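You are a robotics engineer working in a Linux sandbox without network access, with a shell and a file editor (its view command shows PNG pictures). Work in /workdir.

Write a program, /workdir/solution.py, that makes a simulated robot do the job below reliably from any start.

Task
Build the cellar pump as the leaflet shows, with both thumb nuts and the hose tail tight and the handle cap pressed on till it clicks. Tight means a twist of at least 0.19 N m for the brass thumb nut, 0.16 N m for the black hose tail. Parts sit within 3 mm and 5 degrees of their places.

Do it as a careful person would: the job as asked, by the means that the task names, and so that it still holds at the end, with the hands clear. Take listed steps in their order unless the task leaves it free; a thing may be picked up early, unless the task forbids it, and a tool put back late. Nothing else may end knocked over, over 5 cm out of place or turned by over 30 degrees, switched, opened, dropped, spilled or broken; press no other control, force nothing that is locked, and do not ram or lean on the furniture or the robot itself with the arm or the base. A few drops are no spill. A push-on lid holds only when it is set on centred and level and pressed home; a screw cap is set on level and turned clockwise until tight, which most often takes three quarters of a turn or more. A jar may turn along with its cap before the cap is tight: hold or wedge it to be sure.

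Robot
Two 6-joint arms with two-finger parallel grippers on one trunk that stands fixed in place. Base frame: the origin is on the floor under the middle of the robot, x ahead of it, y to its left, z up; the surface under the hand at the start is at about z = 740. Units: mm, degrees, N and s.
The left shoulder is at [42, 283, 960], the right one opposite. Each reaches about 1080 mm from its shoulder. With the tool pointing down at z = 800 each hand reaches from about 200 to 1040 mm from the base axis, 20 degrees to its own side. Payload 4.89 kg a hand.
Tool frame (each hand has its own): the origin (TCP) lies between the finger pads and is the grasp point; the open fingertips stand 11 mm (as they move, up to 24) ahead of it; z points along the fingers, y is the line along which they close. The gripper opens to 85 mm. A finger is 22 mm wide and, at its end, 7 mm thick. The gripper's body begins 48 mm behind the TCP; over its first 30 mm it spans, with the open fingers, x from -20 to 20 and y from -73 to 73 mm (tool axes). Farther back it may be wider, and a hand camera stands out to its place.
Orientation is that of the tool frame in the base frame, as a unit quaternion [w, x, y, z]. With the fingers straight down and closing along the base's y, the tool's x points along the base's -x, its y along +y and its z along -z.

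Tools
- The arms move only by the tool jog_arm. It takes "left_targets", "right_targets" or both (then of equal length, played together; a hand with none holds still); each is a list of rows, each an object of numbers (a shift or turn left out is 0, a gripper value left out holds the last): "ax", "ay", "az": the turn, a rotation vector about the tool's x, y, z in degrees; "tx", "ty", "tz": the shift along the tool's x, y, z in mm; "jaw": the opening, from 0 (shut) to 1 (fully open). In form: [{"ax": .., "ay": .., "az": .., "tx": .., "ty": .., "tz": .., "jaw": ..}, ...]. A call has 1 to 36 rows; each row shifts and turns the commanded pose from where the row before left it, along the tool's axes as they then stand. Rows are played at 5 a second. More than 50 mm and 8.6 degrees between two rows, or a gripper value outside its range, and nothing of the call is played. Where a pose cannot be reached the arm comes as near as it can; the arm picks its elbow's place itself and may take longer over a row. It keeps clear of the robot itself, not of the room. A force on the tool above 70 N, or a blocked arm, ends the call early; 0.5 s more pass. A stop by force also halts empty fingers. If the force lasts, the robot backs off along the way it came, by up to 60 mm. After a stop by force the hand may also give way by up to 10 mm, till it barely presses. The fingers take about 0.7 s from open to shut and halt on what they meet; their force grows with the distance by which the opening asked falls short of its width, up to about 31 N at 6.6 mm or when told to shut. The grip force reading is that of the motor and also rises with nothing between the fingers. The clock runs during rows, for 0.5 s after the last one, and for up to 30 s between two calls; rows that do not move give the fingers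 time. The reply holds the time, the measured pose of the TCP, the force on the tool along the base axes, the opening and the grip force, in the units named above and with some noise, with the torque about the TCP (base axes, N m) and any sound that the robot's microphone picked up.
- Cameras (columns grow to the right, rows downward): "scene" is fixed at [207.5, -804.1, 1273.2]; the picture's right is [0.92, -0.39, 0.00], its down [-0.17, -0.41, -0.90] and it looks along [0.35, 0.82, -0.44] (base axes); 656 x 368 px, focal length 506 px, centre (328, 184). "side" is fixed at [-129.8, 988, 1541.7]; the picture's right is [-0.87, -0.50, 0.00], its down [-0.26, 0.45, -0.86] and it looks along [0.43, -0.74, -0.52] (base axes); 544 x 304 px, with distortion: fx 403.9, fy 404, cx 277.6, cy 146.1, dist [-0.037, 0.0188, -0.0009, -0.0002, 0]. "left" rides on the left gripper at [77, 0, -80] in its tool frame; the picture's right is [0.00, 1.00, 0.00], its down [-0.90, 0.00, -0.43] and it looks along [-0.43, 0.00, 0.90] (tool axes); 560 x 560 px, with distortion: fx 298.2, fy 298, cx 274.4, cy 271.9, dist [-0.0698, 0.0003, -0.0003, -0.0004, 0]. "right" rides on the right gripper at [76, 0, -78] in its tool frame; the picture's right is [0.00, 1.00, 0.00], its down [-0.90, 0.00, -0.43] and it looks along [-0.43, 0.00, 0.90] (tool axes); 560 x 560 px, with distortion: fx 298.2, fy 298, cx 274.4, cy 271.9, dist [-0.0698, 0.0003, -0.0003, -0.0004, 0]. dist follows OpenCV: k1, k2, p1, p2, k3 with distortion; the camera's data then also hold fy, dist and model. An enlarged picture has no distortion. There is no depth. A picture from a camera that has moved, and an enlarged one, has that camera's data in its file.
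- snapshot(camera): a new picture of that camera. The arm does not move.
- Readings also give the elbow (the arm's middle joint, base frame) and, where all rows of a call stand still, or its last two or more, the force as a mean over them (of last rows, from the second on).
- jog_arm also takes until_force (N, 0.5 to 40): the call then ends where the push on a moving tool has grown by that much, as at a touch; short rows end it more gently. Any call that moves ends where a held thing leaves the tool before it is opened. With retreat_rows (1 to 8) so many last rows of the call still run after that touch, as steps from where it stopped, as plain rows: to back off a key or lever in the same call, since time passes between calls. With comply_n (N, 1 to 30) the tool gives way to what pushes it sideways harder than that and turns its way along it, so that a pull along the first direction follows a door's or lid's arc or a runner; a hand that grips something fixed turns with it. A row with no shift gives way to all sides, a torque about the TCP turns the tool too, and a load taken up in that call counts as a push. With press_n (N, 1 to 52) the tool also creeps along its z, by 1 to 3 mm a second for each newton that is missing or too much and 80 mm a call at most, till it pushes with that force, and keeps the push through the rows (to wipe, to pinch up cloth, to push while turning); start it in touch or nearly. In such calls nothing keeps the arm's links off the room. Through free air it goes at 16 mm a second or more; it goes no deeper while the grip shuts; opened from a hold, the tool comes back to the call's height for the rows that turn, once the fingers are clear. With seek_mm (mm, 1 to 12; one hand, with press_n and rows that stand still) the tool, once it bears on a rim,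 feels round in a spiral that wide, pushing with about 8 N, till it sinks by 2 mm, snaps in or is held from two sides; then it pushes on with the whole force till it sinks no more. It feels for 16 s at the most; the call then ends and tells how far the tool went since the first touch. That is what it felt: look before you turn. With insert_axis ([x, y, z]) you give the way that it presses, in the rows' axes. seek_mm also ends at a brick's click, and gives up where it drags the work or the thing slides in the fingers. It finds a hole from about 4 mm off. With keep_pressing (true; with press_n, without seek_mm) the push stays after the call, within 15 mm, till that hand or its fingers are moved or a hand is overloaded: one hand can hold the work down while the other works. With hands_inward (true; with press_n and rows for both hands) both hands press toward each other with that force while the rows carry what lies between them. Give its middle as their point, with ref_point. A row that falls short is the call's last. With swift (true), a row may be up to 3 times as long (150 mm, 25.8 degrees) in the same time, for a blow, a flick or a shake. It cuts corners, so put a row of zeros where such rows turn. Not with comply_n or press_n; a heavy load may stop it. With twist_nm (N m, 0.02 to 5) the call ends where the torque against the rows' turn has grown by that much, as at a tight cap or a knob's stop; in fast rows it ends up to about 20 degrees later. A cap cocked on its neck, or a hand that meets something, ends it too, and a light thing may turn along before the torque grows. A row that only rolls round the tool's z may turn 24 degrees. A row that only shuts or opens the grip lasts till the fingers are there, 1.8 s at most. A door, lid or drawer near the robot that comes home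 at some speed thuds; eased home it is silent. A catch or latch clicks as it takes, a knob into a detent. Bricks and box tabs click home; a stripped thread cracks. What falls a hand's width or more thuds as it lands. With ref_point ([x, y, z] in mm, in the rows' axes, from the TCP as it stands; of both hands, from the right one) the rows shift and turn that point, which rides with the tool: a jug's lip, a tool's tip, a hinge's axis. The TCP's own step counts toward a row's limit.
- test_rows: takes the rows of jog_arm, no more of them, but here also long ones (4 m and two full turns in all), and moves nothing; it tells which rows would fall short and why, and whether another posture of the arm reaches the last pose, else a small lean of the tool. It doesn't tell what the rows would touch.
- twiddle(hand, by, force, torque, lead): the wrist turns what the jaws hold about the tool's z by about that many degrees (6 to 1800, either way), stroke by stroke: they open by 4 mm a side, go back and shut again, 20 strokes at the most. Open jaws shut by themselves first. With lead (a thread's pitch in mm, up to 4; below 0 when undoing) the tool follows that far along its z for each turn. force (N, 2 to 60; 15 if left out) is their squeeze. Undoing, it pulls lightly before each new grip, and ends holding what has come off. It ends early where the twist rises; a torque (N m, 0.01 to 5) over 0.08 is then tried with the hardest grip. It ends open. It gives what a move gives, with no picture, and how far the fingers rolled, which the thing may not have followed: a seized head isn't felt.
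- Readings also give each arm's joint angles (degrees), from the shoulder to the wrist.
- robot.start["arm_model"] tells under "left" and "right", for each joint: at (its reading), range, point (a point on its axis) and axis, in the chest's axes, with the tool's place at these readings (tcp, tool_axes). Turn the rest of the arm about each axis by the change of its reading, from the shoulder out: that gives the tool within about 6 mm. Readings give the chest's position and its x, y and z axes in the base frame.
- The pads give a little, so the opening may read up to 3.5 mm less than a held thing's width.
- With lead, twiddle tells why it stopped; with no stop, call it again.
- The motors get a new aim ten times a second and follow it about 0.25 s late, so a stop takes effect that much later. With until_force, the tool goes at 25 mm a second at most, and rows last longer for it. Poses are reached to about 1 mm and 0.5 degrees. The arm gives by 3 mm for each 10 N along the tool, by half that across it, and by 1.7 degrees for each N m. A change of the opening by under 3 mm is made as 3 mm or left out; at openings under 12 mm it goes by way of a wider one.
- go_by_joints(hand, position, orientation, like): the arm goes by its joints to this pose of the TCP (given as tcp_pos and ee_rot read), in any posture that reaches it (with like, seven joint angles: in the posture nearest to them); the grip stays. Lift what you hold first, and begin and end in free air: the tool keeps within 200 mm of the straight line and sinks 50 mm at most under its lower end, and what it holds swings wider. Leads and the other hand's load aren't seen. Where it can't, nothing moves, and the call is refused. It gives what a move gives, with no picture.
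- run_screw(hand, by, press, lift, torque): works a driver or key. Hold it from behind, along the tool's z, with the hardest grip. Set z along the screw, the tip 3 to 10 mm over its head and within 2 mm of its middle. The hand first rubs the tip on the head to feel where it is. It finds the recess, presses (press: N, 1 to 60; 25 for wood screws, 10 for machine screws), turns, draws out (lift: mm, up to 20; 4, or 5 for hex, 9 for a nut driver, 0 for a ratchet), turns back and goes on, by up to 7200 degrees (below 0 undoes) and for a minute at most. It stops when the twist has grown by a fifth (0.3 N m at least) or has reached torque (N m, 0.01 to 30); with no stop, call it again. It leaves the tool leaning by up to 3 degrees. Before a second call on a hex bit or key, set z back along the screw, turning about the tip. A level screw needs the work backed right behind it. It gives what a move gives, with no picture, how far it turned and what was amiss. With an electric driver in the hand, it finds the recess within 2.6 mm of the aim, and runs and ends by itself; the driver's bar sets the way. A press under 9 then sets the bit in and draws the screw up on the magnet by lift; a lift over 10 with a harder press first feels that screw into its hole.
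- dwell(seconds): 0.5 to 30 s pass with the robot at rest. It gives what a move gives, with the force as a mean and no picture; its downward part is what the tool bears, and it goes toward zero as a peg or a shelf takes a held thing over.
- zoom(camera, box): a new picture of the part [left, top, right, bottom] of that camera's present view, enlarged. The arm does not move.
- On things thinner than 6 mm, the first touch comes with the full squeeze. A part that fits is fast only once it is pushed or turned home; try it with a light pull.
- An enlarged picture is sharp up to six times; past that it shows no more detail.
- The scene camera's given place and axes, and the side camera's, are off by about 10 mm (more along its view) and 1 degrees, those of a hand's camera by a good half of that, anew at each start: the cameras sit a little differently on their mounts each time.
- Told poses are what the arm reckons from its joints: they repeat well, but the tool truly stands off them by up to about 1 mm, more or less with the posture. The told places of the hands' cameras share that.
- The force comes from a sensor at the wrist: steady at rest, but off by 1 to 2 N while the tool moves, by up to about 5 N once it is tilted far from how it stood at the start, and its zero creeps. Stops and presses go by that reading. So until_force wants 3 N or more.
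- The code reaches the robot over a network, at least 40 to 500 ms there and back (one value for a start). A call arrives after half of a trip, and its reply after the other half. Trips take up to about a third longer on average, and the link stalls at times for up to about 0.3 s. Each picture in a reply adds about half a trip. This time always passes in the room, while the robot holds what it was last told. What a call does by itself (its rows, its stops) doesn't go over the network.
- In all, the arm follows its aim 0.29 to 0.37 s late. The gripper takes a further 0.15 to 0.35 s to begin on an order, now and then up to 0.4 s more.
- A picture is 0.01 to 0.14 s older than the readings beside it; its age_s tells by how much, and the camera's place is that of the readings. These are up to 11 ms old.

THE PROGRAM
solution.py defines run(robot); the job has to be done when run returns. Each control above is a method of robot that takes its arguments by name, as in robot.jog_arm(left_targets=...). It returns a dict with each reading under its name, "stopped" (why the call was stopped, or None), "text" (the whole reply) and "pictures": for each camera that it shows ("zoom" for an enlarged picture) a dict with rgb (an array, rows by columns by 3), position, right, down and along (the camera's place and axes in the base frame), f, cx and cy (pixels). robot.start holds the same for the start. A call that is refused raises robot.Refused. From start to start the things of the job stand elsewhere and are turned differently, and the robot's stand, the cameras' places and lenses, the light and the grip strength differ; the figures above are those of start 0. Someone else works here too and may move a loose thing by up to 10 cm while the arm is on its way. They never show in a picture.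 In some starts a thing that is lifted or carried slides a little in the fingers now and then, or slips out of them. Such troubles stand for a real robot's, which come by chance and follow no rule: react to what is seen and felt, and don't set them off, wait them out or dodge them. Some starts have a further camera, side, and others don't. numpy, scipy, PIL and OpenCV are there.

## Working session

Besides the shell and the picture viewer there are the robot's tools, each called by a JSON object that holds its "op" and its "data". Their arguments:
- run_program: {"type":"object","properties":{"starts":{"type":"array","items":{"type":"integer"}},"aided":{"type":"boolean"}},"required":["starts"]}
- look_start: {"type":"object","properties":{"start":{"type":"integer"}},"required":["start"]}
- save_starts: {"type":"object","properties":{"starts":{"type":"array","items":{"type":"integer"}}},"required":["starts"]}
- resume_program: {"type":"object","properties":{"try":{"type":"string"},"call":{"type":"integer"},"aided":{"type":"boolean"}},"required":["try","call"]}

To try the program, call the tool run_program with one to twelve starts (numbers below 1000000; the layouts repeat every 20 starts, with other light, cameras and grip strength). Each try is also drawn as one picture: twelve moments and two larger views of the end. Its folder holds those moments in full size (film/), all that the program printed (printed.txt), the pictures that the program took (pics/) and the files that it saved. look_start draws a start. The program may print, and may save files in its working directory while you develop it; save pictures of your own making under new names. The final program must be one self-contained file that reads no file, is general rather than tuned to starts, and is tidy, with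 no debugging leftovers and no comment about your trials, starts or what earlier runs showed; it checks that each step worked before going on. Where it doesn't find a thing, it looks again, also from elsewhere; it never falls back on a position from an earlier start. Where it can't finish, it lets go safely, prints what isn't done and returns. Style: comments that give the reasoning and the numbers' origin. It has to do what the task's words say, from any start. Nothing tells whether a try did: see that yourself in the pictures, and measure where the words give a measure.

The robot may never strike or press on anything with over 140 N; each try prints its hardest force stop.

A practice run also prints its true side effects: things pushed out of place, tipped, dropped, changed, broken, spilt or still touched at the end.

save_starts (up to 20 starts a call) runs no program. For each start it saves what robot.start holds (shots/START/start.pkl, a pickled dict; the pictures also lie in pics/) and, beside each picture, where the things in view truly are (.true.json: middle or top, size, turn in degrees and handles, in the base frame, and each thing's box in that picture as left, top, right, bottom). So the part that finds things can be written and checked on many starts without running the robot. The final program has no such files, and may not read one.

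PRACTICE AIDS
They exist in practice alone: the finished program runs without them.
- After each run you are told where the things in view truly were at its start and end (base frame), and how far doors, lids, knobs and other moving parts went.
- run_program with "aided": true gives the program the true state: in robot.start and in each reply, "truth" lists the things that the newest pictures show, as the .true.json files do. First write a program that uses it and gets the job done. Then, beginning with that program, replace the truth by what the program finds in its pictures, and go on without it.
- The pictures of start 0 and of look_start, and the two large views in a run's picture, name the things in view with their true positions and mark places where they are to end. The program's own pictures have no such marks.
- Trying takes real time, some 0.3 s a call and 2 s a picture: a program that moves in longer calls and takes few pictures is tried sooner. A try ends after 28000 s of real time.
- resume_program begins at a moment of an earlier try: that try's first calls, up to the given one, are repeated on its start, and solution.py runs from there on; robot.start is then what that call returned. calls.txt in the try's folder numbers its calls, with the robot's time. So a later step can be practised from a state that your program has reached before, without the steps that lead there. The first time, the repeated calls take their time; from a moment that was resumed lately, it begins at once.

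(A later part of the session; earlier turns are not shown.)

```bash
cd /workdir; cat dev/p5_bench.py
```

```text
# ------------------------------------------------------------------ the leaflet's steps

# A model in the right place has half of its edges or more borne out, one in a wrong place a quarter.
SURE, LIKELY, FAINT = 0.5, 0.33, 0.2


class Piece:
    """One step of the leaflet: a part, where it belongs, how it is held for that, and where it is."""

    def __init__(self, part, seat, entry, tip, width, bears=0.0, guide=None, spins=range(0, 360, 15),
                 size=None, twist=None, pitch=None, wrench=None):
        self.part, self.name = part, part.name
        self.seat = shift(*seat)  # its place in the foot's frame
        self.entry = entry  # how far above that it first meets the pump
        self.bears = bears  # and how far above that it stops sliding on
        self.tip, self.width = tip, width  # the fingertips' height on it, and its width there
        self.size = size or width  # its width there when the fingers do not squeeze it
        self.guide = guide  # the piece that guides it, if that is not the foot
        self.spins = spins  # the ways round in which the fingers may take it
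        self.twist, self.pitch = twist, pitch  # if it is screwed on: N m that make it tight, mm a turn
        self.wrench = wrench or (tip, self.size)  # where the fingers take it to turn it
        self.play = bears + 5 if twist else 0.0  # how far above its seat it may be let go
        self.rest = None  # its pose while no hand has it; None while that is not known
        self.hand = self.grasp = None  # the hand that has it, and its pose in that tool's frame
        self.span = None  # the fingers' opening when they had shut on it
        self.last_seen = None  # where it was let go or went missing
        self.misses = []  # where it was sought from close by in vain
        self.fitted = self.done = False  # whether it is on the pump, and its step finished

    @property
    def pose(self):
        return self.hand.tool @ self.grasp if self.hand else self.rest

    @property
    def shape(self):
        return SQUEEZED_SEAL if self.hand and self.part is SEAL else self.part

    def points(self):
        return place(self.pose, self.shape.skin)

    def opened(self, width):
        """The opening with which the fingers come round it for a grip this wide: 8 mm to spare on each side."""
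        return round(min(85, width + self.size - self.width + 16))

    def release(self):
        self.last_seen = place(self.pose, self.part.middle)
        self.rest, self.hand = self.pose, None

    def lose(self):
        self.release()
        self.rest, self.fitted = None, False


def leaflet():
    """Steps 2 to 11; the foot of step 1 stands ready. Each seat is the top of what carries it.
    The first nut comes up twice: it is tightened after the second."""
    strainer = Piece(STRAINER, (0, 0, 10), 25, 5, 58)
    casing = Piece(CASING, (0, 0, 30), 48, 5, 72, spins=(48, 132, 228, 312))
    shaft = Piece(SHAFT, (0, 0, 14), 20, 46, 6)
    impeller = Piece(IMPELLER, (0, 0, 34), 46, 24, 19.8, guide=shaft)
    seal = Piece(SEAL, (0, 0, 49), 31, -0.5, SEAL_SQUEEZE, 5.0, casing, size=59)
    motor = Piece(MOTOR, (0, 0, 57), 23, 54, 55.8)
    nuts = [Piece(NUT, (x, 0, 63), 15, 5, 25.6, 5.9, twist=0.19, pitch=1.0) for x in (-STUD, STUD)]
    poppet = Piece(POPPET, (0, -OUTLET, 62), 12, 17.5, 9.8, guide=casing)
    tail = Piece(TAIL, (0, -OUTLET, 60), 31, 36, 20.5, 7.5, casing, twist=0.16, pitch=2.5, wrench=(9, 39))
    cap = Piece(CAP, (0, 0, 137), 9, 18, 8, 1.0, motor, spins=(0, 180))
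    return [strainer, casing, shaft, impeller, seal, motor, *nuts, nuts[0], poppet, tail, cap]


# ------------------------------------------------------------------ moving about the bench


class Bench:
    """Knows where everything is, and moves the hands clear of it."""

    def __init__(self, robot):
        self.robot = robot
        self.hands = [Hand(robot, 'right'), Hand(robot, 'left')]
        self.steps = leaflet()
        self.pieces = list(dict.fromkeys(self.steps))
        self.foot = None

    def other(self, hand):
        return self.hands[hand is self.hands[0]]

    def held(self, hand):
        return next((piece for piece in self.pieces if piece.hand is hand), None)

    def clicked(self):
        return any(hand.clicked for hand in self.hands)

    def standing(self, skip=()):
        """The pieces that have been found and are in no hand."""
        return [piece for piece in self.pieces
                if piece.rest is not None and not piece.hand and piece not in skip]

    def loose(self):
        return [piece for piece in self.pieces if not piece.fitted and not piece.hand]

    def ceiling(self):
        """The height that is clear of the loose parts, wherever someone may have moved them."""
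        return self.foot[2, 3] + 14 + max([SHAFT_BLOCK.high] + [piece.part.height for piece in self.loose()])

    def room(self, points, skip=(), most=30.0):
        """The least distance from these points to anything on the bench."""
        local = place(inv(self.foot), points)
        least = min(most, distance(BENCH, local).min())
        low = local[:, 2] < 30 + most
        if low.any():
            least = min(least, distance(FIXTURES, local[low]).min())
        for part, T in [(FOOT, self.foot)] + [(piece.part, piece.rest) for piece in self.standing(skip)]:
            near = norm(points - place(T, part.middle), axis=1) < part.radius + least
            if near.any():
                least = min(least, distance(part.solids, place(inv(T), points[near])).min())
        return float(least)

    def way(self, hand, goal, gap=None):
        """The stops of the lowest way to the goal that crosses the bench above the ceiling and
        keeps 18 mm from everything, or as much as its ends do. None if there is none."""
        piece, start = self.held(hand), hand.tool
        points = gripper_skin(round(hand.gap))
        if piece:
            points = np.vstack([points, place(piece.grasp, piece.shape.skin)])
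        elif gap:
            points = np.vstack([points[::2], gripper_skin(round(gap))[::2]])
        ends = [(T[:3, 3], self.room(place(T, points))) for T in (start, goal)]
        ceiling = self.ceiling() - 3

        def free(T):
            at, swept = T[:3, 3], place(T, points)
            if swept[:, 2].min() < ceiling and min(norm((at - end)[:2]) for end, _ in ends) > 15:
                return False
            return self.room(swept, most=19) >= min(18, *(room - 2 + 0.5 * norm((at - end)[:2]) for end, room in ends))

        low, top = sorted((start[2, 3], goal[2, 3]))
        for height in (low, *np.arange(low + 20, top, 30), *(top + np.arange(0, 240, 30))):
            stops = [shift(z=height - T[2, 3]) @ T for T in (start, goal) if height > T[2, 3] + 1] + [goal]
            at, joints = start, hand.joints
            for stop in stops:
                line = hand.line(at, joints, stop)
                if line is None:
                    break
                a, b, joints = line
                count = 1 + int(norm((b - a)[:3]) / 15 + norm((b - a)[3:]) / 10)
                if not all(free(tool_at(*a + (b - a) * u)) for u in np.arange(1, count + 1) / count):
                    break
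                at = stop
            else:
                return stops
        return None

    def move(self, hand, goal, gap=None):
        """Takes a hand to a pose, by way of its parking place if need be, opening it to `gap`."""
        stops = self.way(hand, goal, gap)
        if stops is None and self.way(hand, self.parking(hand)):
            self.move(hand, self.parking(hand))
            stops = self.way(hand, goal, gap)
        if stops is None:
            raise Trouble(f'there is no free way for the {hand.side} hand')
        hand.go(*stops, speed=0.6 if self.held(hand) else 1.0, gap=gap)

    def parking(self, hand):
        return tool_at(500, 0.5 * self.foot[1, 3] + hand.sign * 500, self.foot[2, 3] + 280)

    def park(self, hand):
        if norm(hand.tool - self.parking(hand)) > 10:
            self.move(hand, self.parking(hand))

    def travel(self, hand, goal, gap=None):
        """Takes one hand to a pose, with the other out of its way."""
        self.park(self.other(hand))
        self.move(hand, goal, gap)

    # ---- measuring

    def screens(self, skip=()):
        """Everything but the foot that may hide a thing, as (solids, pose)."""
        return ([(piece.shape.solids, piece.pose) for piece in self.pieces
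                 if piece.pose is not None and piece not in skip]
                + [(fingers(round(hand.gap)), hand.tool) for hand in self.hands]
                + [(FIXTURES[1:], self.foot)])

    def others(self, piece):
        """The foot, the shaft's block and all other pieces that stand on the bench, as solids."""
        return ([Placed(FOOT.solids + [SHAFT_BLOCK] * (piece.part is not SHAFT), self.foot)]
                + [Placed(other.part.solids, other.rest) for other in self.standing([piece])])

    def measure(self, piece, at, views, reach, trust):
        """Fits a piece near a pose. Gives how well the best view bears it out, and its pose."""
        screens = self.screens([piece]) + [(FOOT.solids, self.foot)]
        shape, axes = (piece.shape, piece.hand.tool[:3, :3]) if trust is PINCHED else (piece.part, np.eye(3))
        T, support = fit(shape.solids, at, views, reach, trust, screens, axes)
        log('    measure', piece.name, (inv(self.foot) @ T)[:3, 3], rotvec(inv(self.foot) @ swing(UP, T[:3, 2]) @ self.foot)[:2], wrap(heading(T[:3, 0]) - heading(self.foot[:3, 0])), np.array(support))
        return max(support), piece.part.alike(T, at)

    def measure_held(self, piece, views, offset=np.eye(4)):
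        """Finds how the piece sits in the fingers now: it may have slid or swung between the pads.
        `offset` takes this arm's poses to those of the views."""
        tool = offset @ piece.hand.tool
        before = tool @ piece.grasp
        support, T = self.measure(piece, before, views, 2.0, PINCHED)
        if support < SURE or piece.part.apart(T, before)[0] > 2:
            pads = place(tool, UP * (tip_depth(piece.hand.gap) - 10))
            slides = [shift(z=-down) @ about(pads, turn(*tool[:3, 1] * tilt))
                      for down in (-4, 0, 4, 8, 13) for tilt in (0, -8, 8, -18, 18)]
            better, other = best_of(self.measure(piece, slide @ before, views, 2.5, PINCHED) for slide in slides)
            if better > support + 0.1:
                support, T = self.measure(piece, other, views, 1.5, PINCHED)
        log('  held', piece.name, support, (inv(before) @ T)[:3, 3], rotvec(inv(before) @ T))
        if support < LIKELY:
            raise Trouble(f'the {piece.name} is not seen in the fingers')
        piece.grasp = inv(tool) @ T

    def seated(self, piece, T, higher=0.0):
        """Whether a pose is on the seat, or up to so many mm over it. The task allows 3 mm and
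        5 degrees; half a mm and a degree of that are kept for the error of the pictures."""
        seat = self.foot @ piece.seat
        off, turned = piece.part.apart(T, shift(z=np.clip(T[2, 3] - seat[2, 3], 0, higher)) @ seat)
        return off < 2.5 and turned < 4

    def sits(self, piece, views, least):
        """The pose of a piece if the views show it on its seat, or on its thread, and bear that
        out well enough; else None. It is also sought higher up, where it may have stuck."""
        seat = piece.part.alike(self.foot @ piece.seat, piece.pose)
        fits = [self.measure(piece, shift(z=higher) @ seat, views, 2.0, GUIDED)
                for higher in np.arange(0, max(8, piece.play + 1), 3.5)]
        # Long straight edges fit at any height, so a pose off the seat has to fit clearly better.
        _, support, T = best_of((support + 0.1 * self.seated(piece, T, piece.play), support, T) for support, T in fits)
        log('  sits', piece.name, support, (inv(seat) @ T)[:3, 3], rotvec(inv(seat) @ T))
        return T if support > least and self.seated(piece, T, piece.play) else None

    def calibrate(self, hand):
        """Finds how the camera truly sits on the hand, from the foot seen in six postures."""
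        seen, middle = [], UP * 25
        for away, lean_x, lean_y, yaw in ((330, 0, 0, 0), (260, 0, -28, 0), (260, -28 * hand.sign, 0, 0),
                                          (230, 0, 0, -75), (230, 0, 0, 75), (230, 0, 0, 0)):
            goal = hand.camera_over(place(self.foot, middle), away, lean_x, lean_y, yaw)
            if hand.reach(goal) is None:
                continue
            self.travel(hand, goal)
            view = hand.look(place(self.foot, FOOT.skin), 20)
            own = [(fingers(round(hand.gap)), hand.tool)]
            _, T = Sketch(view, hand).slide(FOOT, self.foot, 20)
            T, _ = fit(FOOT.solids, T, [view], 5.0, (8.0, 2.0), own)
            T, (support,) = fit(FOOT.solids, T, [view], 1.5, (8.0, 2.0), own)
            log('calibrate', hand.side, T[:3, 3], rotvec(T), support)
            if support > LIKELY:
                seen.append((view.told, inv(view.camera) @ T))
        if len(seen) < 4:
            raise Trouble('the foot was not seen well enough')

        def unpack(x):
            return shift(*x[:3]) @ turn(*x[3:6]), shift(*x[6:9]) @ self.foot @ turn(*x[9:])

        def misfit(x, felt):
            # The arm's own errors are about 0.3 mm and 0.1 degrees, the mount's 5 mm and 0.5.
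            correction, foot = unpack(x)
            poses = [told @ correction @ relative for told, relative in seen]
            return np.concatenate([np.r_[(place(T, middle) - place(foot, middle)) / 0.3,
                                         rotvec(T @ inv(foot)) / 0.1] for T in poses]
                                  + [x[:3] / 5, x[3:6] / 0.5, (foot[2, 3] - np.array(felt)) / 0.05])

        def solve(*felt):
            best = least_squares(misfit, np.zeros(12), loss='soft_l1', f_scale=2.0, args=(felt,))
            hand.correction, foot = unpack(best.x)
            self.foot = shift(*foot[:3, 3]) @ turn(z=heading(foot[:3, 0]))
            log('  correction', best.x[:6], 'foot', foot[:3, 3], rotvec(foot), 'cost', best.cost)

        # The pictures leave the height open by 2 mm; a light touch on the foot's bush settles it.
        solve()
        touch = tool_at(*place(self.foot, UP * ON_BUSH), yaw=heading(self.foot[:3, 0]))
        self.move(hand, shift(z=70) @ touch)
        hand.jaws(0, shift(z=10) @ touch)
        if not hand.feel(4, (shift(z=-7) @ touch, 0.8)):
            raise Trouble('the foot was not felt where it was seen')
        log('  touch', hand.tool[:3, 3], hand.force)
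        solve(hand.tool[2, 3] - ON_BUSH)
        hand.go(shift(z=90) @ touch)

    def pump(self, skip=()):
        """The pump as built so far, in the foot's frame."""
        return FOOT.solids + [Placed(piece.part.solids, inv(self.foot) @ piece.rest)
                              for piece in self.standing(skip) if piece.fitted]

    def watch(self, hand, points):
        """Brings the other hand to where its camera sees these points from the side, as near to
        square to this hand's view as the pump and the fingers allow. Gives the hands that see."""
        helper, middle = self.other(hand), points.mean(0)
        own, bones = heading(hand.eye() - middle), hand.bones(hand.joints)
        solids = [Placed(self.pump(), self.foot), Placed(fingers(round(hand.gap)), hand.tool)]
        choices = []
        for side in helper.sign * np.arange(50, 151, 20):
            lean = 30 * unit(np.cross(UP, turn(z=side)[:3, 0]))
            goal = helper.camera_over(middle, 330, *lean[:2], side - 180, 30)
            joints = helper.reach(goal)
            if joints is not None and norm(helper.bones(joints)[:, None] - bones, axis=2).min() > 150:
                shown = 1 - hidden(solids, points, helper.eye(goal)).mean()
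                choices.append((shown * (0.3 + abs(np.sin(np.radians(side - own)))), goal))
        for _, goal in best_first(choices):
            stops = self.way(helper, goal, 85)
            if stops:
                helper.go(*stops, gap=85)
                return [hand, helper]
        return [hand]

    def survey(self, hands, piece):
        """Pictures of the pump and of a piece at it. An arm's reckoning is off by up to a millimetre,
        so each camera is then shifted till it has the pump where it is known to stand. Gives the
        views and the shift of the first."""
        corners = place(self.foot, [(x, y, z) for x in (-80, 80) for y in (-45, 45) for z in (0, 40)])
        screens = self.screens([other for other in self.pieces if other.fitted and other is not piece])
        views, shifts = [], []
        for hand in hands:
            view = hand.look(np.vstack([piece.points(), corners]), 3)
            # The nest lets the foot turn by two degrees.
            T, (support,) = fit(self.pump([piece]), self.foot, [view], 2.5, (1.5, (0.05, 0.05, 1.5)), screens)
            log('    survey', hand.side, (inv(self.foot) @ T)[:3, 3], rotvec(inv(self.foot) @ T), support)
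            shifts.append(self.foot @ inv(T) if support > LIKELY else np.eye(4))
            view.camera = shifts[-1] @ view.camera
            views.append(view)
        return views, shifts[0]

    def check(self, piece, hands, least):
        """Whether a piece that no hand holds is seen on its seat; if in doubt, it looks from the side too."""
        for _ in range(2):
            T = self.sits(piece, self.survey(hands, piece)[0], least)
            if T is not None:
                piece.rest, piece.fitted = T, True
                return True
            if len(hands) < 2:
                hands = self.watch(hands[0], place(piece.rest, piece.part.few))
        return False
```

```bash
cd /workdir; cat dev/p6_find.py dev/p7_screw.py
```

```text
# ------------------------------------------------------------------ finding the parts

# Shifts (x, y) of the place from which the bench is looked over, for when a thing is not found.
OUTLOOKS = ((0, 0), (-130, 0), (60, -190), (60, 190))


class Finder(Bench):
    """Finds the foot and the loose parts in pictures from the hands."""

    def overview(self, x, y):
        """Four pictures of the bench, from both hands high over either side of this place.
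        Together they span about 450 mm ahead and 1100 across."""
        play({hand: hand.glide([shift(z=max(2, TABLE + 260 - hand.tool[2, 3])) @ hand.tool,
                                tool_at(x, y + 240 * hand.sign, TABLE + 390)]) for hand in self.hands}, 85)
        return [Sketch(hand.picture([left, 10, left + 320, 330]), hand) for hand in self.hands for left in (10, 230)]

    def find_foot(self):
        def level(spot):
            return [shift(*spot[:2], TABLE + BOARD) @ turn(z=spin) for spin in range(0, 180, 10)]

        spots = np.array([(x, y, TABLE + 30) for x in range(320, 961, 40) for y in range(-400, 401, 40)])
        for dx, dy in OUTLOOKS:
            sketches = self.overview(620 + dx, dy)
            found = []
            for T in search(FOOT, sketches, spots, level):
                for sketch in sketches:
                    if sketch.view.shows(place(T, FOOT.few)).all():
                        fitted, (support,) = fit(FOOT.solids, T, [sketch.view], 6.0, (10.0, (1, 1, 8)))
                        ends = [fitted, fitted @ turn(z=180)]
                        arrows = [sketch.area('yellow', place(end, ARROW), 10) for end in ends]
                        log('  foot', fitted[:3, 3], rotvec(fitted), support, arrows)
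                        if support > LIKELY and max(arrows) > 20 + 2 * min(arrows):
                            found.append((support, ends[int(np.argmax(arrows))]))
            if found:
                _, T = best_of(found)
                self.foot = shift(*T[:3, 3]) @ turn(z=heading(T[:3, 0]))
                return
        raise Trouble('the pump foot was not found')

    def resting(self, part, spot, anyhow):
        """The poses in which a part may rest at a spot: as laid out, or fallen anyhow."""
        local = place(inv(self.foot), spot) * [1, 1, 0]
        spins = np.arange(0, part.period or 1, 10)
        turns = [turn(z=spin) for spin in spins]
        # Near the board's edge a part may lean outward, with one side on the bench.
        outward = local - np.clip(local, [-310, -80, 0], [310, 160, 0])
        if 0 < norm(outward) < 90:
            turns += [turn(*tilt * unit(np.cross(UP, outward))) @ each for tilt in (11, 22) for each in turns]
        # The tail, the poppet and the shaft stand on little, and are as likely to lie.
        if anyhow or part in (TAIL, POPPET):
            turns += [turn(y=180) @ turn(z=spin) for spin in spins if part not in REVERSIBLE]
            turns += [turn(z=way) @ turn(y=tilt) @ turn(z=spin) for way in range(0, 360, 15)
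                      for tilt in ((90,) if part is SHAFT else (72, 90, 108)) for spin in range(0, part.period or 1, 90)]
        # What has fallen may also have come to rest on the pump.
        lifts = (0, 30, 60) if anyhow and distance(FOOT.solids, local) < 25 else (0,)
        poses = []
        for each in turns:
            T = shift(*local) @ each @ shift(*-part.middle)
            points = place(T, part.few)
            sunk = (ground(points, FIXTURES if part is SEAL else FIXTURES[:1]) - points[:, 2]).max()
            poses += [self.foot @ shift(z=sunk + lift) @ T for lift in lifts]
        return poses

    def judge(self, piece, T, sketches):
        """Fits a loose piece near a pose. Gives a mark for its edges and its colour, and the pose."""
        # A few edges that peep out from behind another thing would match anything.
        points, others = place(T, piece.part.few), self.others(piece)
        sketches = [sketch for sketch in sketches if sketch.view.shows(points).mean() > 0.85
                    and hidden(others, points, sketch.view.eye).mean() < 0.65]
        if not sketches:
            return 0.0, T
        views = [sketch.view for sketch in sketches]
        support, T = self.measure(piece, T, views, 3.0, LEVEL)
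        better, leaning = self.measure(piece, T, views, 2.0, RESTING)
        if better > support + 0.03:
            support, T = better, leaning
        if piece.part in REVERSIBLE and T[2, 2] < 0:
            T = piece.part.flipped(T)
        # Upside down is the less likely where the pictures leave it open.
        return (support * max(sketch.coloured(piece.part, T).item() for sketch in sketches)
                * (0.85 if T[2, 2] < -0.7 else 1)), T

    def find(self, piece, sketches, spots, anyhow, guesses=(), misses=()):
        """Seeks a loose piece round these spots and at the guessed poses, and counts less what is
        near a place where it has been missed. Gives the best mark and pose."""
        part, others = piece.part, self.others(piece) + [Placed(BENCH[1:], self.foot)]

        def free(T):
            return (distance(others, place(T, part.few)) < 1).mean() < 0.25

        best = 0.0, None
        for T in (*guesses, *search(part, sketches, spots, lambda spot: self.resting(part, spot, anyhow), free)):
            mark, T = self.judge(piece, T, sketches)
            mark *= 0.7 ** sum(norm(place(T, part.middle) - miss) < 20 for miss in misses)
            best = best_of([best, (mark, T)])
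        if best[1] is not None and part in (POPPET, NUT, SEAL):  # their two ends look much alike
            best = best_of([best, self.judge(piece, part.flipped(best[1]), sketches)])
        log('  find', piece.name, best[0], None if best[1] is None else (place(inv(self.foot) @ best[1], part.middle), round(angle(best[1][:3, 2], UP))))
        return best

    def find_again(self, piece, sketches, thorough):
        """Seeks a loose piece near where it was, or as laid out; if thorough, then anyhow all over the bench."""
        spots = place(self.foot, [(x, y, 15) for x in range(-600, 601, 40) for y in range(-400, 201, 40)])
        homes = [self.foot @ SHAFT_HOME] if piece.part is SHAFT else []
        if piece.last_seen is None:
            if homes:  # white and thin, it shows well only from close by, where it is checked
                return homes[0]
            stages = [(spots[distance(self.others(piece), spots) > piece.part.radius - 40], False, []), (spots, True, [])]
        else:
            # Someone may have moved it by 100 mm; what fell may have rolled, or be on its seat.
            near = spots[norm((spots - piece.last_seen)[:, :2], axis=1) < 170]
            seats = [shift(z=higher) @ self.foot @ piece.seat for higher in np.arange(0, piece.bears + 2, 3)]
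            stages = [(near, True, seats + homes), (spots, True, [])]
        best = FAINT, None
        for stage in stages[:1 + thorough]:
            best = best_of([best, self.find(piece, sketches, *stage, piece.misses)])
            if best[0] > LIKELY:
                break
        return best[1]

    def look_round(self, wanted):
        """Looks the bench over, also from elsewhere, till the wanted piece is found. The others are
        checked too, the large ones first, as they hide and resemble small ones."""
        for dx, dy in OUTLOOKS:
            sketches = self.overview(self.foot[0, 3] + 15 + dx, self.foot[1, 3] + dy)
            loose = sorted(self.loose(), key=lambda piece: -piece.part.area)
            for piece in loose:
                if (piece.rest is not None and piece.part is not SHAFT
                        and any(sketch.view.shows(piece.points()).all() for sketch in sketches)
                        and self.judge(piece, piece.rest, sketches)[0] < FAINT):
                    piece.lose()
            for piece in loose:
                if piece.rest is None:
                    piece.rest = self.find_again(piece, sketches, piece is wanted)
            if wanted.rest is not None:
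                return
        raise Trouble(f'the {wanted.name} was not found')
# ------------------------------------------------------------------ screwing by hand


class Screwing:
    """A hand that turns a piece on its thread, stroke by stroke, as the motor beside it leaves
    the fingers only 40 degrees either way from broadside."""

    STROKE = 77.0  # three swift rows

    def __init__(self, hand, piece, broadside):
        self.hand, self.piece = hand, piece
        self.tip, self.width = piece.wrench
        self.lead = piece.pitch * self.STROKE / 360  # the mm that a stroke takes it down
        self.first = broadside + self.STROKE / 2  # the tool's yaw where a stroke begins
        self.base = piece.rest[:3, 3].copy()  # the middle of its underside, as this arm reckons
        self.left = None  # the mm of thread that are left
        self.idle = []  # the twist sensor's readings while nothing resists

    def pose(self, share, higher=0.0):
        """The tool's pose at this share of a stroke; it sinks with the thread."""
        height = self.tip + tip_depth(self.width) + higher - share * self.lead
        return tool_at(*self.base + UP * height, yaw=self.first - share * self.STROKE)

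    def above(self):
        return self.pose(0.5, self.piece.part.height - self.tip + 25)

    def in_reach(self):
        return all(self.hand.reach(T) is not None for T in (self.pose(0), self.pose(1), self.above()))

    def place(self, base, left):
        """Takes in what a picture shows. Once the fingers have felt the axis, they know it better."""
        self.base, self.left = np.r_[self.base[:2] if self.idle else base[:2], base[2]], left

    def strokes_left(self):
        """How many brisk strokes the thread has room for. In one too many the fingers only slip."""
        return int(self.left / self.lead)

    def sink(self, share):
        sunk = np.clip(self.left + 0.5, 0, share * self.lead)
        self.base[2] -= sunk
        self.left -= sunk

    def centre(self):
        """Shifts the axis toward where the fingers feel no push from the side."""
        across = self.hand.tool[:3, 1]
        self.base += across * (self.hand.force @ across) * GIVE[1] * 0.6

    def come_down(self):
        if self.hand.feel(6, (self.pose(0.5, 20), 8), (self.pose(0.5), 4)) and self.hand.tool[2, 3] > self.pose(0.5, 2)[2, 3]:
            raise Trouble(f'the fingers met something on their way to the {self.piece.name}')
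        self.idle.append(self.hand.torque[2])

    def new_grip(self, start):
        """The rows that open the fingers, swing them back and shut them. A row that does nothing
        but open or shut lasts till they are there, so they never drag the piece back."""
        share = wrap(self.first - posture(start)[5]) / self.STROKE
        back = [self.pose(each) for each in np.linspace(share, 0, 4 if share < 1.002 else 5)[1:]]
        return [opening(self.width + 6), *self.hand.rows_through(back, start), opening(0)]

    def play(self, rows):
        reply = self.hand.jog(rows + [STILL], swift=True)
        if reply['stopped']:
            raise Trouble(f"the {self.piece.name} could not be turned: {reply['stopped']}")
        if not self.hand.holds(self.width):
            raise Trouble(f'the {self.piece.name} is not between the fingers')
        self.centre()

    def spin(self, strokes):
        """Brisk strokes, three to a call."""
        for first in range(0, strokes, 3):
            rows, at = [], self.hand.aim
            for _ in range(min(3, strokes - first)):
                turning = [self.pose(share) for share in (1 / 3, 2 / 3, 1)]
                rows += self.new_grip(at) + self.hand.rows_through(turning, self.pose(0))
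                self.sink(1)
                at = turning[-1]
            self.play(rows)
            self.idle.append(self.hand.torque[2])
            log('  spun', self.hand.tool[:3, 3], self.hand.force, self.hand.torque[2], self.hand.gap)

    def stroke(self, twist):
        """One slow stroke from a new grip; tells whether the twist reached so many N m."""
        hand = self.hand
        self.play(self.new_grip(hand.aim) + [STILL])
        held = hand.torque[2] - np.median(self.idle)
        rows = hand.rows_through([self.pose(share) for share in np.arange(1, 13) / 12])
        stopped = hand.jog(rows + [STILL], twist_nm=float(max(0.08, twist - held)))['stopped']
        self.sink(wrap(self.first - posture(hand.tool)[5]) / self.STROKE)
        log('  stroke', twist, 'held', held, 'done', wrap(self.first - posture(hand.tool)[5]), 'now', hand.torque[2] - np.median(self.idle), hand.force, hand.gap, bool(stopped))
        return bool(stopped) and 'torque' in stopped

    def draw_up(self, twist):
        """From a new grip, turns on by 5 degrees at a time till the twist at rest is so many N m,
        or for one stroke where the fingers slip before that. Gives the greatest twist."""
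        self.play(self.new_grip(self.hand.aim) + [STILL])
        twists = []
        for share in np.arange(1, 16) / 15:
            self.play(self.hand.rows_through([self.pose(share)]) + [STILL] * 2)
            twists.append(self.hand.torque[2] - np.median(self.idle))
            if twists[-1] > twist:
                break
        self.sink(share)
        log('  drawn up', np.array(twists), self.hand.force)
        return max(twists)

    def tighten(self):
        """Turns on till the twist is that asked and twice the sensor's noise. After such a stop
        the hand springs back and may undo the piece a little, so it is then drawn up with more."""
        tight = self.piece.twist
        if not any(self.stroke(tight + 0.03) and self.draw_up(tight + 0.08) > tight + 0.02 for _ in range(16)):
            raise Trouble(f'the {self.piece.name} does not get tight')

    def let_go(self):
        self.hand.jaws(self.width + 8, self.pose(0.5), self.above())
```

```bash
cd /workdir; cat dev/p8_job.py
```

```text
# ------------------------------------------------------------------ picking up


class Picker(Finder):
    """Gets a piece into a hand, held along its axis."""

    def grips_along(self, piece):
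        """The ways to take a piece from above: (merit, tool pose in its frame, its width there)."""
        return [(-1.5 * higher, tool_at(0, 0, piece.tip + higher + tip_depth(piece.width), yaw=spin), piece.width)
                for spin in piece.spins for higher in (0, 1.5, 3, 4.5)]

    def grips_across(self, piece):
        """The ways to take one that lies, by its lower end. The camera should be at that end, out of
        the other hand's way."""
        down = place(inv(piece.pose), piece.pose[:3, 3] - UP)
        return [(4 * share - abs(lean) / 5 + 3 * (yaw > 0) - 7 * rank,
                 shift(z=height) @ turn(z=heading(down) + roll) @ turn(y=90 + lean) @ turn(z=yaw)
                 @ shift(z=share * deepest - tip_depth(width)), width)
                for rank, (height, width, deepest) in enumerate(CROSS_GRIPS.get(piece.part, ()))
                for lean in (0, -15, 15) for roll in (0, -15, 15) for share in (1, 0.7, 0.4) for yaw in (0, 180)]

    def mounting_pose(self, hand, piece, grasp):
        """The tool's pose that puts the piece on its seat, turned as suits the hand best, and its merit."""
        seat = self.foot @ piece.seat
        if norm(piece.seat[:2, 3]):
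            spins = [self.broadside(piece) - posture(seat @ inv(grasp))[5]]
        else:
            spins = np.arange(0, 360, piece.part.period or 15)
        points = gripper_skin(round(min(85, piece.size + 8)))
        pump = [Placed(self.pump(), self.foot)]
        mouth = place(shift(z=piece.entry + HOVER) @ seat, piece.part.few * [1, 1, 0])
        best = -np.inf, None
        for spin in spins:
            goal = seat @ turn(z=spin) @ inv(grasp)
            merit = min(self.room(place(shift(z=3) @ goal, points), [piece]), 12) - abs(posture(goal)[5]) / 60
            if merit > best[0] and hand.reach(goal) is not None:
                merit -= 6 * hidden(pump, mouth, hand.eye(shift(z=piece.entry + HOVER) @ goal)).mean()
                best = best_of([best, (merit, goal)])
        return best

    def broadside(self, piece):
        """The tool's yaw that has both fingers beside the motor and the camera on the outside."""
        return heading(self.foot[:3, :3] @ -piece.seat[:3, 3])

    def choose_grip(self, piece):
        """The hand, grip and width with the most room, of those that it can reach and see the piece
        from. None if there are none."""
        standing = angle(piece.pose[:3, 2], UP) < 50
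        threaded = piece.twist and self.seated(piece, piece.pose, piece.play)
        choices = []
        for merit, grip, width in self.grips_along(piece) if standing else self.grips_across(piece):
            goal = piece.pose @ grip
            lean = angle(goal[:3, 2], -UP)
            if lean > 55 or threaded and abs(wrap(posture(goal)[5] - self.broadside(piece))) > 10:
                continue
            # The open fingers end higher up than those that have shut on it.
            room = min(self.room(place(goal, gripper_skin(round(width))), [piece], 6) + 1,
                       *(self.room(place(goal @ shift(z=-back), gripper_skin(piece.opened(width))), [piece], 7)
                         for back in (0, 25, 50)))
            for hand in self.hands:
                side = hand.sign * (goal[1, 3] - self.foot[1, 3])
                if room > 0.4 and side > -170:
                    choices.append((merit + 2 * room - abs(posture(goal)[5]) / 60 - lean / 10 + 3 * np.tanh(side / 100),
                                    hand, grip, width))
        points, others = place(piece.pose, piece.part.few), self.others(piece)
        for merit, hand, grip, width in best_first(choices):
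            if (all(hand.reach(T) is not None and hidden(others, points, hand.eye(T)).mean() < 0.35
                    for T in (piece.pose @ grip, self.approach(piece, grip)))
                    and (not standing or not piece.part.period or self.mounting_pose(hand, piece, inv(grip))[0] > 1)):
                log('  grip', hand.side, posture(piece.pose @ grip), 'merit', merit, 'of', len(choices))
                return hand, grip, width
        return None

    def approach(self, piece, grip):
        """The pose from which the fingers feel their way to a grip: 15 mm short of the piece, and
        above the ceiling."""
        goal = piece.pose @ grip
        short = 15 + tip_depth(0) - place(inv(grip), piece.part.skin)[:, 2].min()
        lowest = place(goal, gripper_skin(50))[:, 2].min()
        return goal @ shift(z=-max(35, short, (lowest - self.ceiling()) / goal[2, 2]))

    def close_on(self, hand, piece, at, grip, width, view):
        """From behind the grip: comes round the piece that was seen at this pose, looks again and shuts."""
        goal = at @ grip
        back = (inv(goal) @ hand.tool)[2, 3]
        if hand.feel(6, (goal @ shift(z=back + 10), 5), (goal, 5)) and norm((inv(goal) @ hand.tool)[:3, 3]) > 3:
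            raise Trouble(f'the fingers met something on their way to the {piece.name}')
        near = hand.look(place(at, piece.part.skin))
        support, seen = self.measure(piece, at, [near], 3.0, FREE)
        if support < FAINT or piece.part.apart(seen, at)[0] > 7:
            raise Trouble(f'the {piece.name} has moved')
        _, at = self.measure(piece, seen, [view, near], 1.5, FREE)
        if angle(at[:3, 2], UP) < 3:  # then it stands flat
            at = about(place(at, piece.part.middle), swing(at[:3, 2], UP)) @ at
        hand.settle(at @ grip, 1.0)
        hand.jaws(SEAL_SQUEEZE if piece.part is SEAL else 0)
        log('  closed', hand.gap, hand.squeeze, hand.force, hand.tool[:3, 3])
        if not hand.holds(width):
            raise Trouble(f'the fingers missed the {piece.name}')
        # The pads draw it into the middle between them.
        grasp = inv(hand.tool) @ at
        pinch = place(grasp @ grip, UP * (tip_depth(width) - 5))
        grasp = shift(y=-pinch[1]) @ about(pinch, swing(grasp[:3, 2], grasp[:3, 2] * [1, 0, 1])) @ grasp
        if piece.part is SEAL:  # it narrows along the way they shut
            grasp = grasp @ turn(z=heading(inv(grasp)[:3, 1]) - 90)
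        piece.hand, piece.grasp, piece.span = hand, grasp, hand.gap
        piece.rest, piece.fitted = None, False

    def pick(self, piece):
        """Finds a piece, goes over it, finds it again from there, and shuts the fingers on it.
        One that turns out to be on its seat already is left there."""
        if piece.rest is None:
            self.look_round(piece)
        for _ in range(4):
            choice, middle = self.choose_grip(piece), place(piece.rest, piece.part.middle)
            if choice:
                hand, grip, width = choice
                self.travel(hand, self.approach(piece, grip), piece.opened(width))
            else:  # from afar it may have been mistaken
                hand = self.hands[int(middle[1] > self.foot[1, 3])]
                self.travel(hand, hand.camera_over(middle, 260), 85)
            sketch = Sketch(hand.look(piece.points(), 25), hand)
            mark, T = self.find(piece, [sketch], [middle], piece.last_seen is not None, [piece.rest])
            if mark < LIKELY:
                piece.misses.append(middle)
                raise Trouble(f'the {piece.name} is not where it was')
            off, turned = piece.part.apart(T, piece.rest)
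            piece.rest = piece.part.alike(T, piece.rest)
            if norm((T - self.foot @ piece.seat)[:2, 3]) < 8 and (piece.part is not CAP or self.clicked()):
                if self.check(piece, [hand], LIKELY):
                    return None
            if choice and off < 6 and turned < 8:
                return self.close_on(hand, piece, piece.rest, grip, width, sketch.view)
        raise Trouble(f'no grip on the {piece.name} was found')

    def hand_over(self, piece):
        """Passes a piece that is held across to the other hand, which takes it along its axis.
        The two tools meet in a V, high over the free front of the bench."""
        giver, taker = piece.hand, self.other(piece.hand)
        half = angle(-UP, piece.grasp[:3, 2]) / 2
        meeting = shift(self.foot[0, 3] - 120, self.foot[1, 3], self.foot[2, 3] + 200)
        meeting[:3, :3] = Rotation.align_vectors([place(turn(x=way * giver.sign * half), UP) for way in (-1, 1)],
                                                 [-UP, piece.grasp[:3, 2]])[0].as_matrix()
        self.travel(giver, meeting)
        self.measure_held(piece, [giver.look(piece.points())])
        own = [Placed(fingers(round(giver.gap)) + WRIST, giver.tool)]
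        choices = []
        for merit, grip, width in self.grips_along(piece):
            goal = piece.pose @ grip
            room = distance(own, place(goal, gripper_skin(piece.opened(width)))).min()
            if room > 1 and taker.reach(goal) is not None:
                # With its pads across the giver's, the taker sets right what those left open.
                across = abs(goal[:3, 0] @ giver.tool[:3, 1])
                choices.append((merit + 2 * min(room, 7) + 3 * across - abs(posture(goal)[5]) / 60, grip))
        if not choices:
            raise Trouble(f'the {piece.name} cannot be handed over')
        _, grip = best_of(choices)
        log('  hand over', posture(giver.tool), posture(piece.pose @ grip), max(c[0] for c in choices))
        ready = piece.pose @ grip @ shift(z=piece.tip - piece.part.height - 20)
        self.move(taker, ready @ shift(z=-70), piece.opened(piece.width))
        taker.go(ready, speed=0.5)
        view = taker.look(piece.points())
        support, at = self.measure(piece, piece.pose, [view], 3.0, FREE)
        if support < FAINT:
            raise Trouble(f'the other hand does not see the {piece.name}')
        self.close_on(taker, piece, at, grip, piece.width, view)
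        giver.jaws(giver.gap + 20)
        taker.go(taker.aim @ shift(z=-60), speed=0.5)
        giver.go(giver.aim @ shift(z=-80), speed=0.5)

    def along(self, piece):
        """Whether a piece is held along its axis, and not across."""
        return angle(piece.grasp[:3, 2], -UP) < 45

    def put_down(self, piece):
        """Sets what a hand holds on the nearest free part of the board, to take it anew."""
        hand = piece.hand
        upright = swing(piece.pose[:3, 2], UP) if self.along(piece) else swing(hand.tool[:3, 2], -UP)
        tool = upright @ shift(*-hand.tool[:3, 3]) @ hand.tool
        points = np.vstack([gripper_skin(piece.opened(hand.gap)), place(piece.grasp, piece.shape.skin)])
        spots = [place(self.foot, (-hand.sign * x, y, 0)) for x in range(120, 281, 40) for y in range(-60, 141, 40)]
        goals = [shift(*spot + UP * (12 - place(tool, points)[:, 2].min())) @ tool for spot in spots]
        goal = max(goals, key=lambda T: self.room(place(T, points[::3]) * [1, 1, 0] + UP * (self.foot[2, 3] + 25)))
        self.travel(hand, shift(z=self.ceiling() - self.foot[2, 3] - 12) @ goal)
        hand.feel(5, (goal, 5), (shift(z=-25) @ goal, 2))
        piece.release()
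        hand.jaws(piece.opened(hand.gap), shift(z=100) @ hand.aim)


# ------------------------------------------------------------------ the job

# A piece comes to a halt this many mm over where it enters, as it may have slid down in the fingers.
HOVER = 14
ATTEMPTS = 6


class Job(Picker):
    """Builds the pump, step by step."""

    def align(self, piece, hands):
        """Brings the piece just over where it enters; gives the tool's pose when it is home."""
        hand = piece.hand
        for _ in range(4):
            views, offset = self.survey(hands, piece)
            self.measure_held(piece, views, offset)
            held, seat = offset @ piece.pose, self.foot @ piece.seat
            if angle(piece.grasp[:3, 2], -UP) > 20:
                raise Trouble(f'the {piece.name} has swung in the fingers')
            if piece.guide:  # that has some play of its own
                mouth = piece.seat[:3, 3] - piece.guide.seat[:3, 3]
                mouth[2] = min(mouth[2] + piece.entry, piece.guide.part.height)
                seat[:2, 3] = place(piece.guide.rest, mouth)[:2]
            goal = piece.part.alike(seat, held)
            home = inv(offset) @ goal @ inv(piece.grasp)
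            off, turned = norm((goal - held)[:2, 3]), piece.part.apart(goal, held)[1]
            log('  off', (goal - held)[:3, 3], turned, 'grasp', piece.grasp[:3, 3], piece.grasp[:3, 2])
            if off < 3 and turned < 3:
                hand.settle(shift(z=piece.entry + 5) @ home, 0.45)
                return home
            hand.go(shift(z=piece.entry + HOVER) @ home, speed=0.3)
        raise Trouble(f'the {piece.name} does not hold still in the fingers')

    def lower(self, piece, home, seek):
        """Lowers the piece till it bears; tells whether that was at the height where it should."""
        hand, low, high = piece.hand, piece.bears - 4, max(piece.bears + 2, piece.play)
        if piece.part is SEAL:
            # A knock on the fingertips makes it spring out of them. So they stop 2 mm over the
            # casing's rim, which its flange is to lie on, and it drops the rest of the way.
            over = piece.bears + 2 - (piece.grasp[2, 3] - tip_depth(hand.gap))
            touched = hand.feel(4, (shift(z=over + 6) @ home, 4), (shift(z=over) @ home, 1.5))
            log('  lowered', touched, over, hand.tool[:3, 3] - home[:3, 3], hand.force, hand.gap)
            return not touched or hand.tool[2, 3] - home[2, 3] < over + 2
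        touched = hand.feel(6, (shift(z=low) @ home, 2))
        for force in (9, 12):
            left = hand.tool[2, 3] - home[2, 3]
            log('  lowered', touched, hand.tool[:3, 3] - home[:3, 3], hand.force, hand.torque)
            if not touched or left < high:
                break
            if left < piece.entry - 2:
                # It has entered and sticks: the hand yields to the push from the side and tries harder.
                yielded = shift(*hand.force[:2] * GIVE[:2]) @ hand.aim
                touched = hand.feel(force, (shift(z=home[2, 3] + low - yielded[2, 3]) @ yielded, 2))
            elif seek:
                hand.jog([STILL] * 5, press_n=9, seek_mm=4)
                touched, seek = hand.feel(force, (shift(z=home[2, 3] + low - hand.aim[2, 3]) @ hand.aim, 2)), False
        return touched and -2 < hand.tool[2, 3] - home[2, 3] < high

    def insert(self, piece, careful):
        """Puts a piece on the pump as far as it slides. The other hand's camera helps with the thin
        shaft, whose lean the hand's own cannot tell, and wherever a try has failed."""
        hand = piece.hand
        _, home = self.mounting_pose(hand, piece, piece.grasp)
        if home is None:
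            raise Trouble(f'the {piece.name} is held so that it cannot be put on')
        self.travel(hand, shift(z=piece.entry + HOVER) @ home)
        hands = [hand]
        for attempt in range(3):
            if len(hands) < 2 and (careful or attempt or piece.part is SHAFT):
                hands = self.watch(hand, place(piece.pose, piece.shape.few * [1, 1, 0.3]))
            home = self.align(piece, hands)
            if self.lower(piece, home, seek=attempt > 0):
                return hands
            # The height was wrong, or the piece has slid in the fingers or out of them: the picture tells.
            views, offset = self.survey(hands, piece)
            if self.sits(piece, views, SURE) is not None:
                return hands
            self.measure_held(piece, views, offset)
            held = offset @ piece.pose
            if self.seated(piece, held, piece.bears):
                return hands
            hand.go(shift(z=(self.foot @ piece.seat - held)[2, 3] + piece.entry + HOVER) @ hand.aim, speed=0.2)
        raise Trouble(f'the {piece.name} does not go on')

    def press(self, piece):
        """Presses the cap on, harder each time, till it clicks. The fingertips bear on its dome."""
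        for force in (15, 28, 40, 52, None):
            if self.clicked():
                return
            if force:
                piece.hand.jog([STILL] * 6, press_n=force)
                log('  pressed', force, piece.hand.tool[:3, 3], piece.hand.force)
        raise Trouble(f'the {piece.name} does not click')

    def put_on(self, piece, careful):
        """Puts a piece that is in a hand on the pump, lets go of it and checks it."""
        hands = [piece.hand]
        if not self.seated(piece, piece.pose, max(piece.bears, piece.play)):
            if not self.along(piece):
                self.hand_over(piece)
            for hand in self.hands:
                hand.clicked = False
            hands = self.insert(piece, careful)
        if piece.part is CAP:
            self.press(piece)
        hand = piece.hand
        piece.release()
        hand.jaws(piece.size + 10, shift(z=piece.part.height - piece.tip + 25) @ hand.aim)
        if not self.check(piece, hands, LIKELY):
            raise Trouble(f'the {piece.name} is not on its seat')

    def follow_thread(self, screwing):
        """Looks where a piece is on its thread, and tells the screwing hand."""
        piece = screwing.piece
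        views, offset = self.survey([screwing.hand], piece)
        T = self.sits(piece, views, LIKELY)
        if T is None:
            piece.lose()
            raise Trouble(f'the {piece.name} is not on its thread')
        piece.rest = T
        screwing.place((inv(offset) @ T)[:3, 3], (T - self.foot @ piece.seat)[2, 3])

    def screw_on(self, piece, tight):
        """Screws a piece down till the pictures show its thread nearly ended, and tightens it if asked."""
        nearest = sorted(self.hands, key=lambda hand: norm((hand.tool - piece.rest)[:3, 3]))
        able = [each for each in (Screwing(hand, piece, self.broadside(piece)) for hand in nearest) if each.in_reach()]
        if not able:
            raise Trouble(f'no hand can turn the {piece.name}')
        screwing, vain = able[0], 0
        self.travel(screwing.hand, screwing.above(), screwing.width + 10)
        self.follow_thread(screwing)
        screwing.come_down()
        while screwing.strokes_left() > 0:
            strokes, before = min(12, screwing.strokes_left()), screwing.left
            screwing.spin(strokes)
            self.follow_thread(screwing)
            log('  run down', strokes, 'sunk', before - screwing.left, 'left', screwing.left)
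            if before - screwing.left < 0.3 * strokes * screwing.lead:
                vain += 1
                if screwing.left < 1.5:  # it bears already
                    break
                if vain == 3:
                    raise Trouble(f'the thread does not take the {piece.name}')
        if tight:
            screwing.tighten()
        screwing.let_go()
        self.follow_thread(screwing)
        if tight and not self.seated(piece, piece.rest):
            raise Trouble(f'the {piece.name} has jammed above its seat')

    def fit_piece(self, piece, careful):
        """Takes a piece and puts it on, unless it is there already, and screws it on if it has a thread."""
        if not piece.fitted and not piece.hand:
            self.pick(piece)
        if piece.hand:
            self.put_on(piece, careful)
        # The motor rocks on the soft seal, so no nut is tightened till both are down.
        last = all(other.fitted for other in self.pieces if other.part is piece.part)
        if piece.twist:
            self.screw_on(piece, last)
        piece.done = last

    def recover(self, piece, anew):
        """After a trouble: draws the empty hands back, and gives up a piece that has left the
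        fingers or is guided by the pump. One that is held across, or with `anew` any, is set down."""
        if piece.pose is not None and not piece.fitted and (
                not piece.hand or not piece.hand.holds(piece.span)
                or self.seated(piece, piece.pose, max(piece.entry - 5, piece.bears))):
            piece.lose()
        for hand in self.hands:
            if hand is not piece.hand and hand.tool[2, 3] < self.foot[2, 3] + 260:
                hand.jaws(max(hand.gap, piece.wrench[1]) + 8, hand.aim @ shift(z=-70))
        if piece.hand and (anew or not self.along(piece)):
            self.put_down(piece)

    def step(self, piece):
        """One step of the leaflet, taken up again after each trouble."""
        for attempt in range(ATTEMPTS):
            try:
                return self.fit_piece(piece, attempt > 0 and piece.hand is not None)
            except (Trouble, self.robot.Refused) as trouble:
                print(f'With the {piece.name}: {trouble}.')
                self.recover(piece, attempt % 2 == 1)
        raise Trouble(f'the {piece.name} failed {ATTEMPTS} times')

    def build(self):
        self.find_foot()
        for hand in self.hands:
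            self.calibrate(hand)
        for piece in self.steps:
            self.step(piece)
            checkpoint(self, self.steps.index(piece))

    def leave(self):
        """Sets down what a hand may still hold, and takes both hands away from the pump."""
        for hand in self.hands if self.foot is not None else ():
            try:
                if self.held(hand):
                    self.put_down(self.held(hand))
                self.park(hand)
            except (Trouble, self.robot.Refused) as trouble:
                print(f'The {hand.side} hand stays where it is: {trouble}.')


def run(robot):
    job = Job(robot)
    try:
        job.build()
        print('The pump is built.')
    except (Trouble, robot.Refused) as trouble:
        print(f'Stopped, as {trouble}. Not done:', ', '.join(piece.name for piece in job.pieces if not piece.done))
    job.leave()
```

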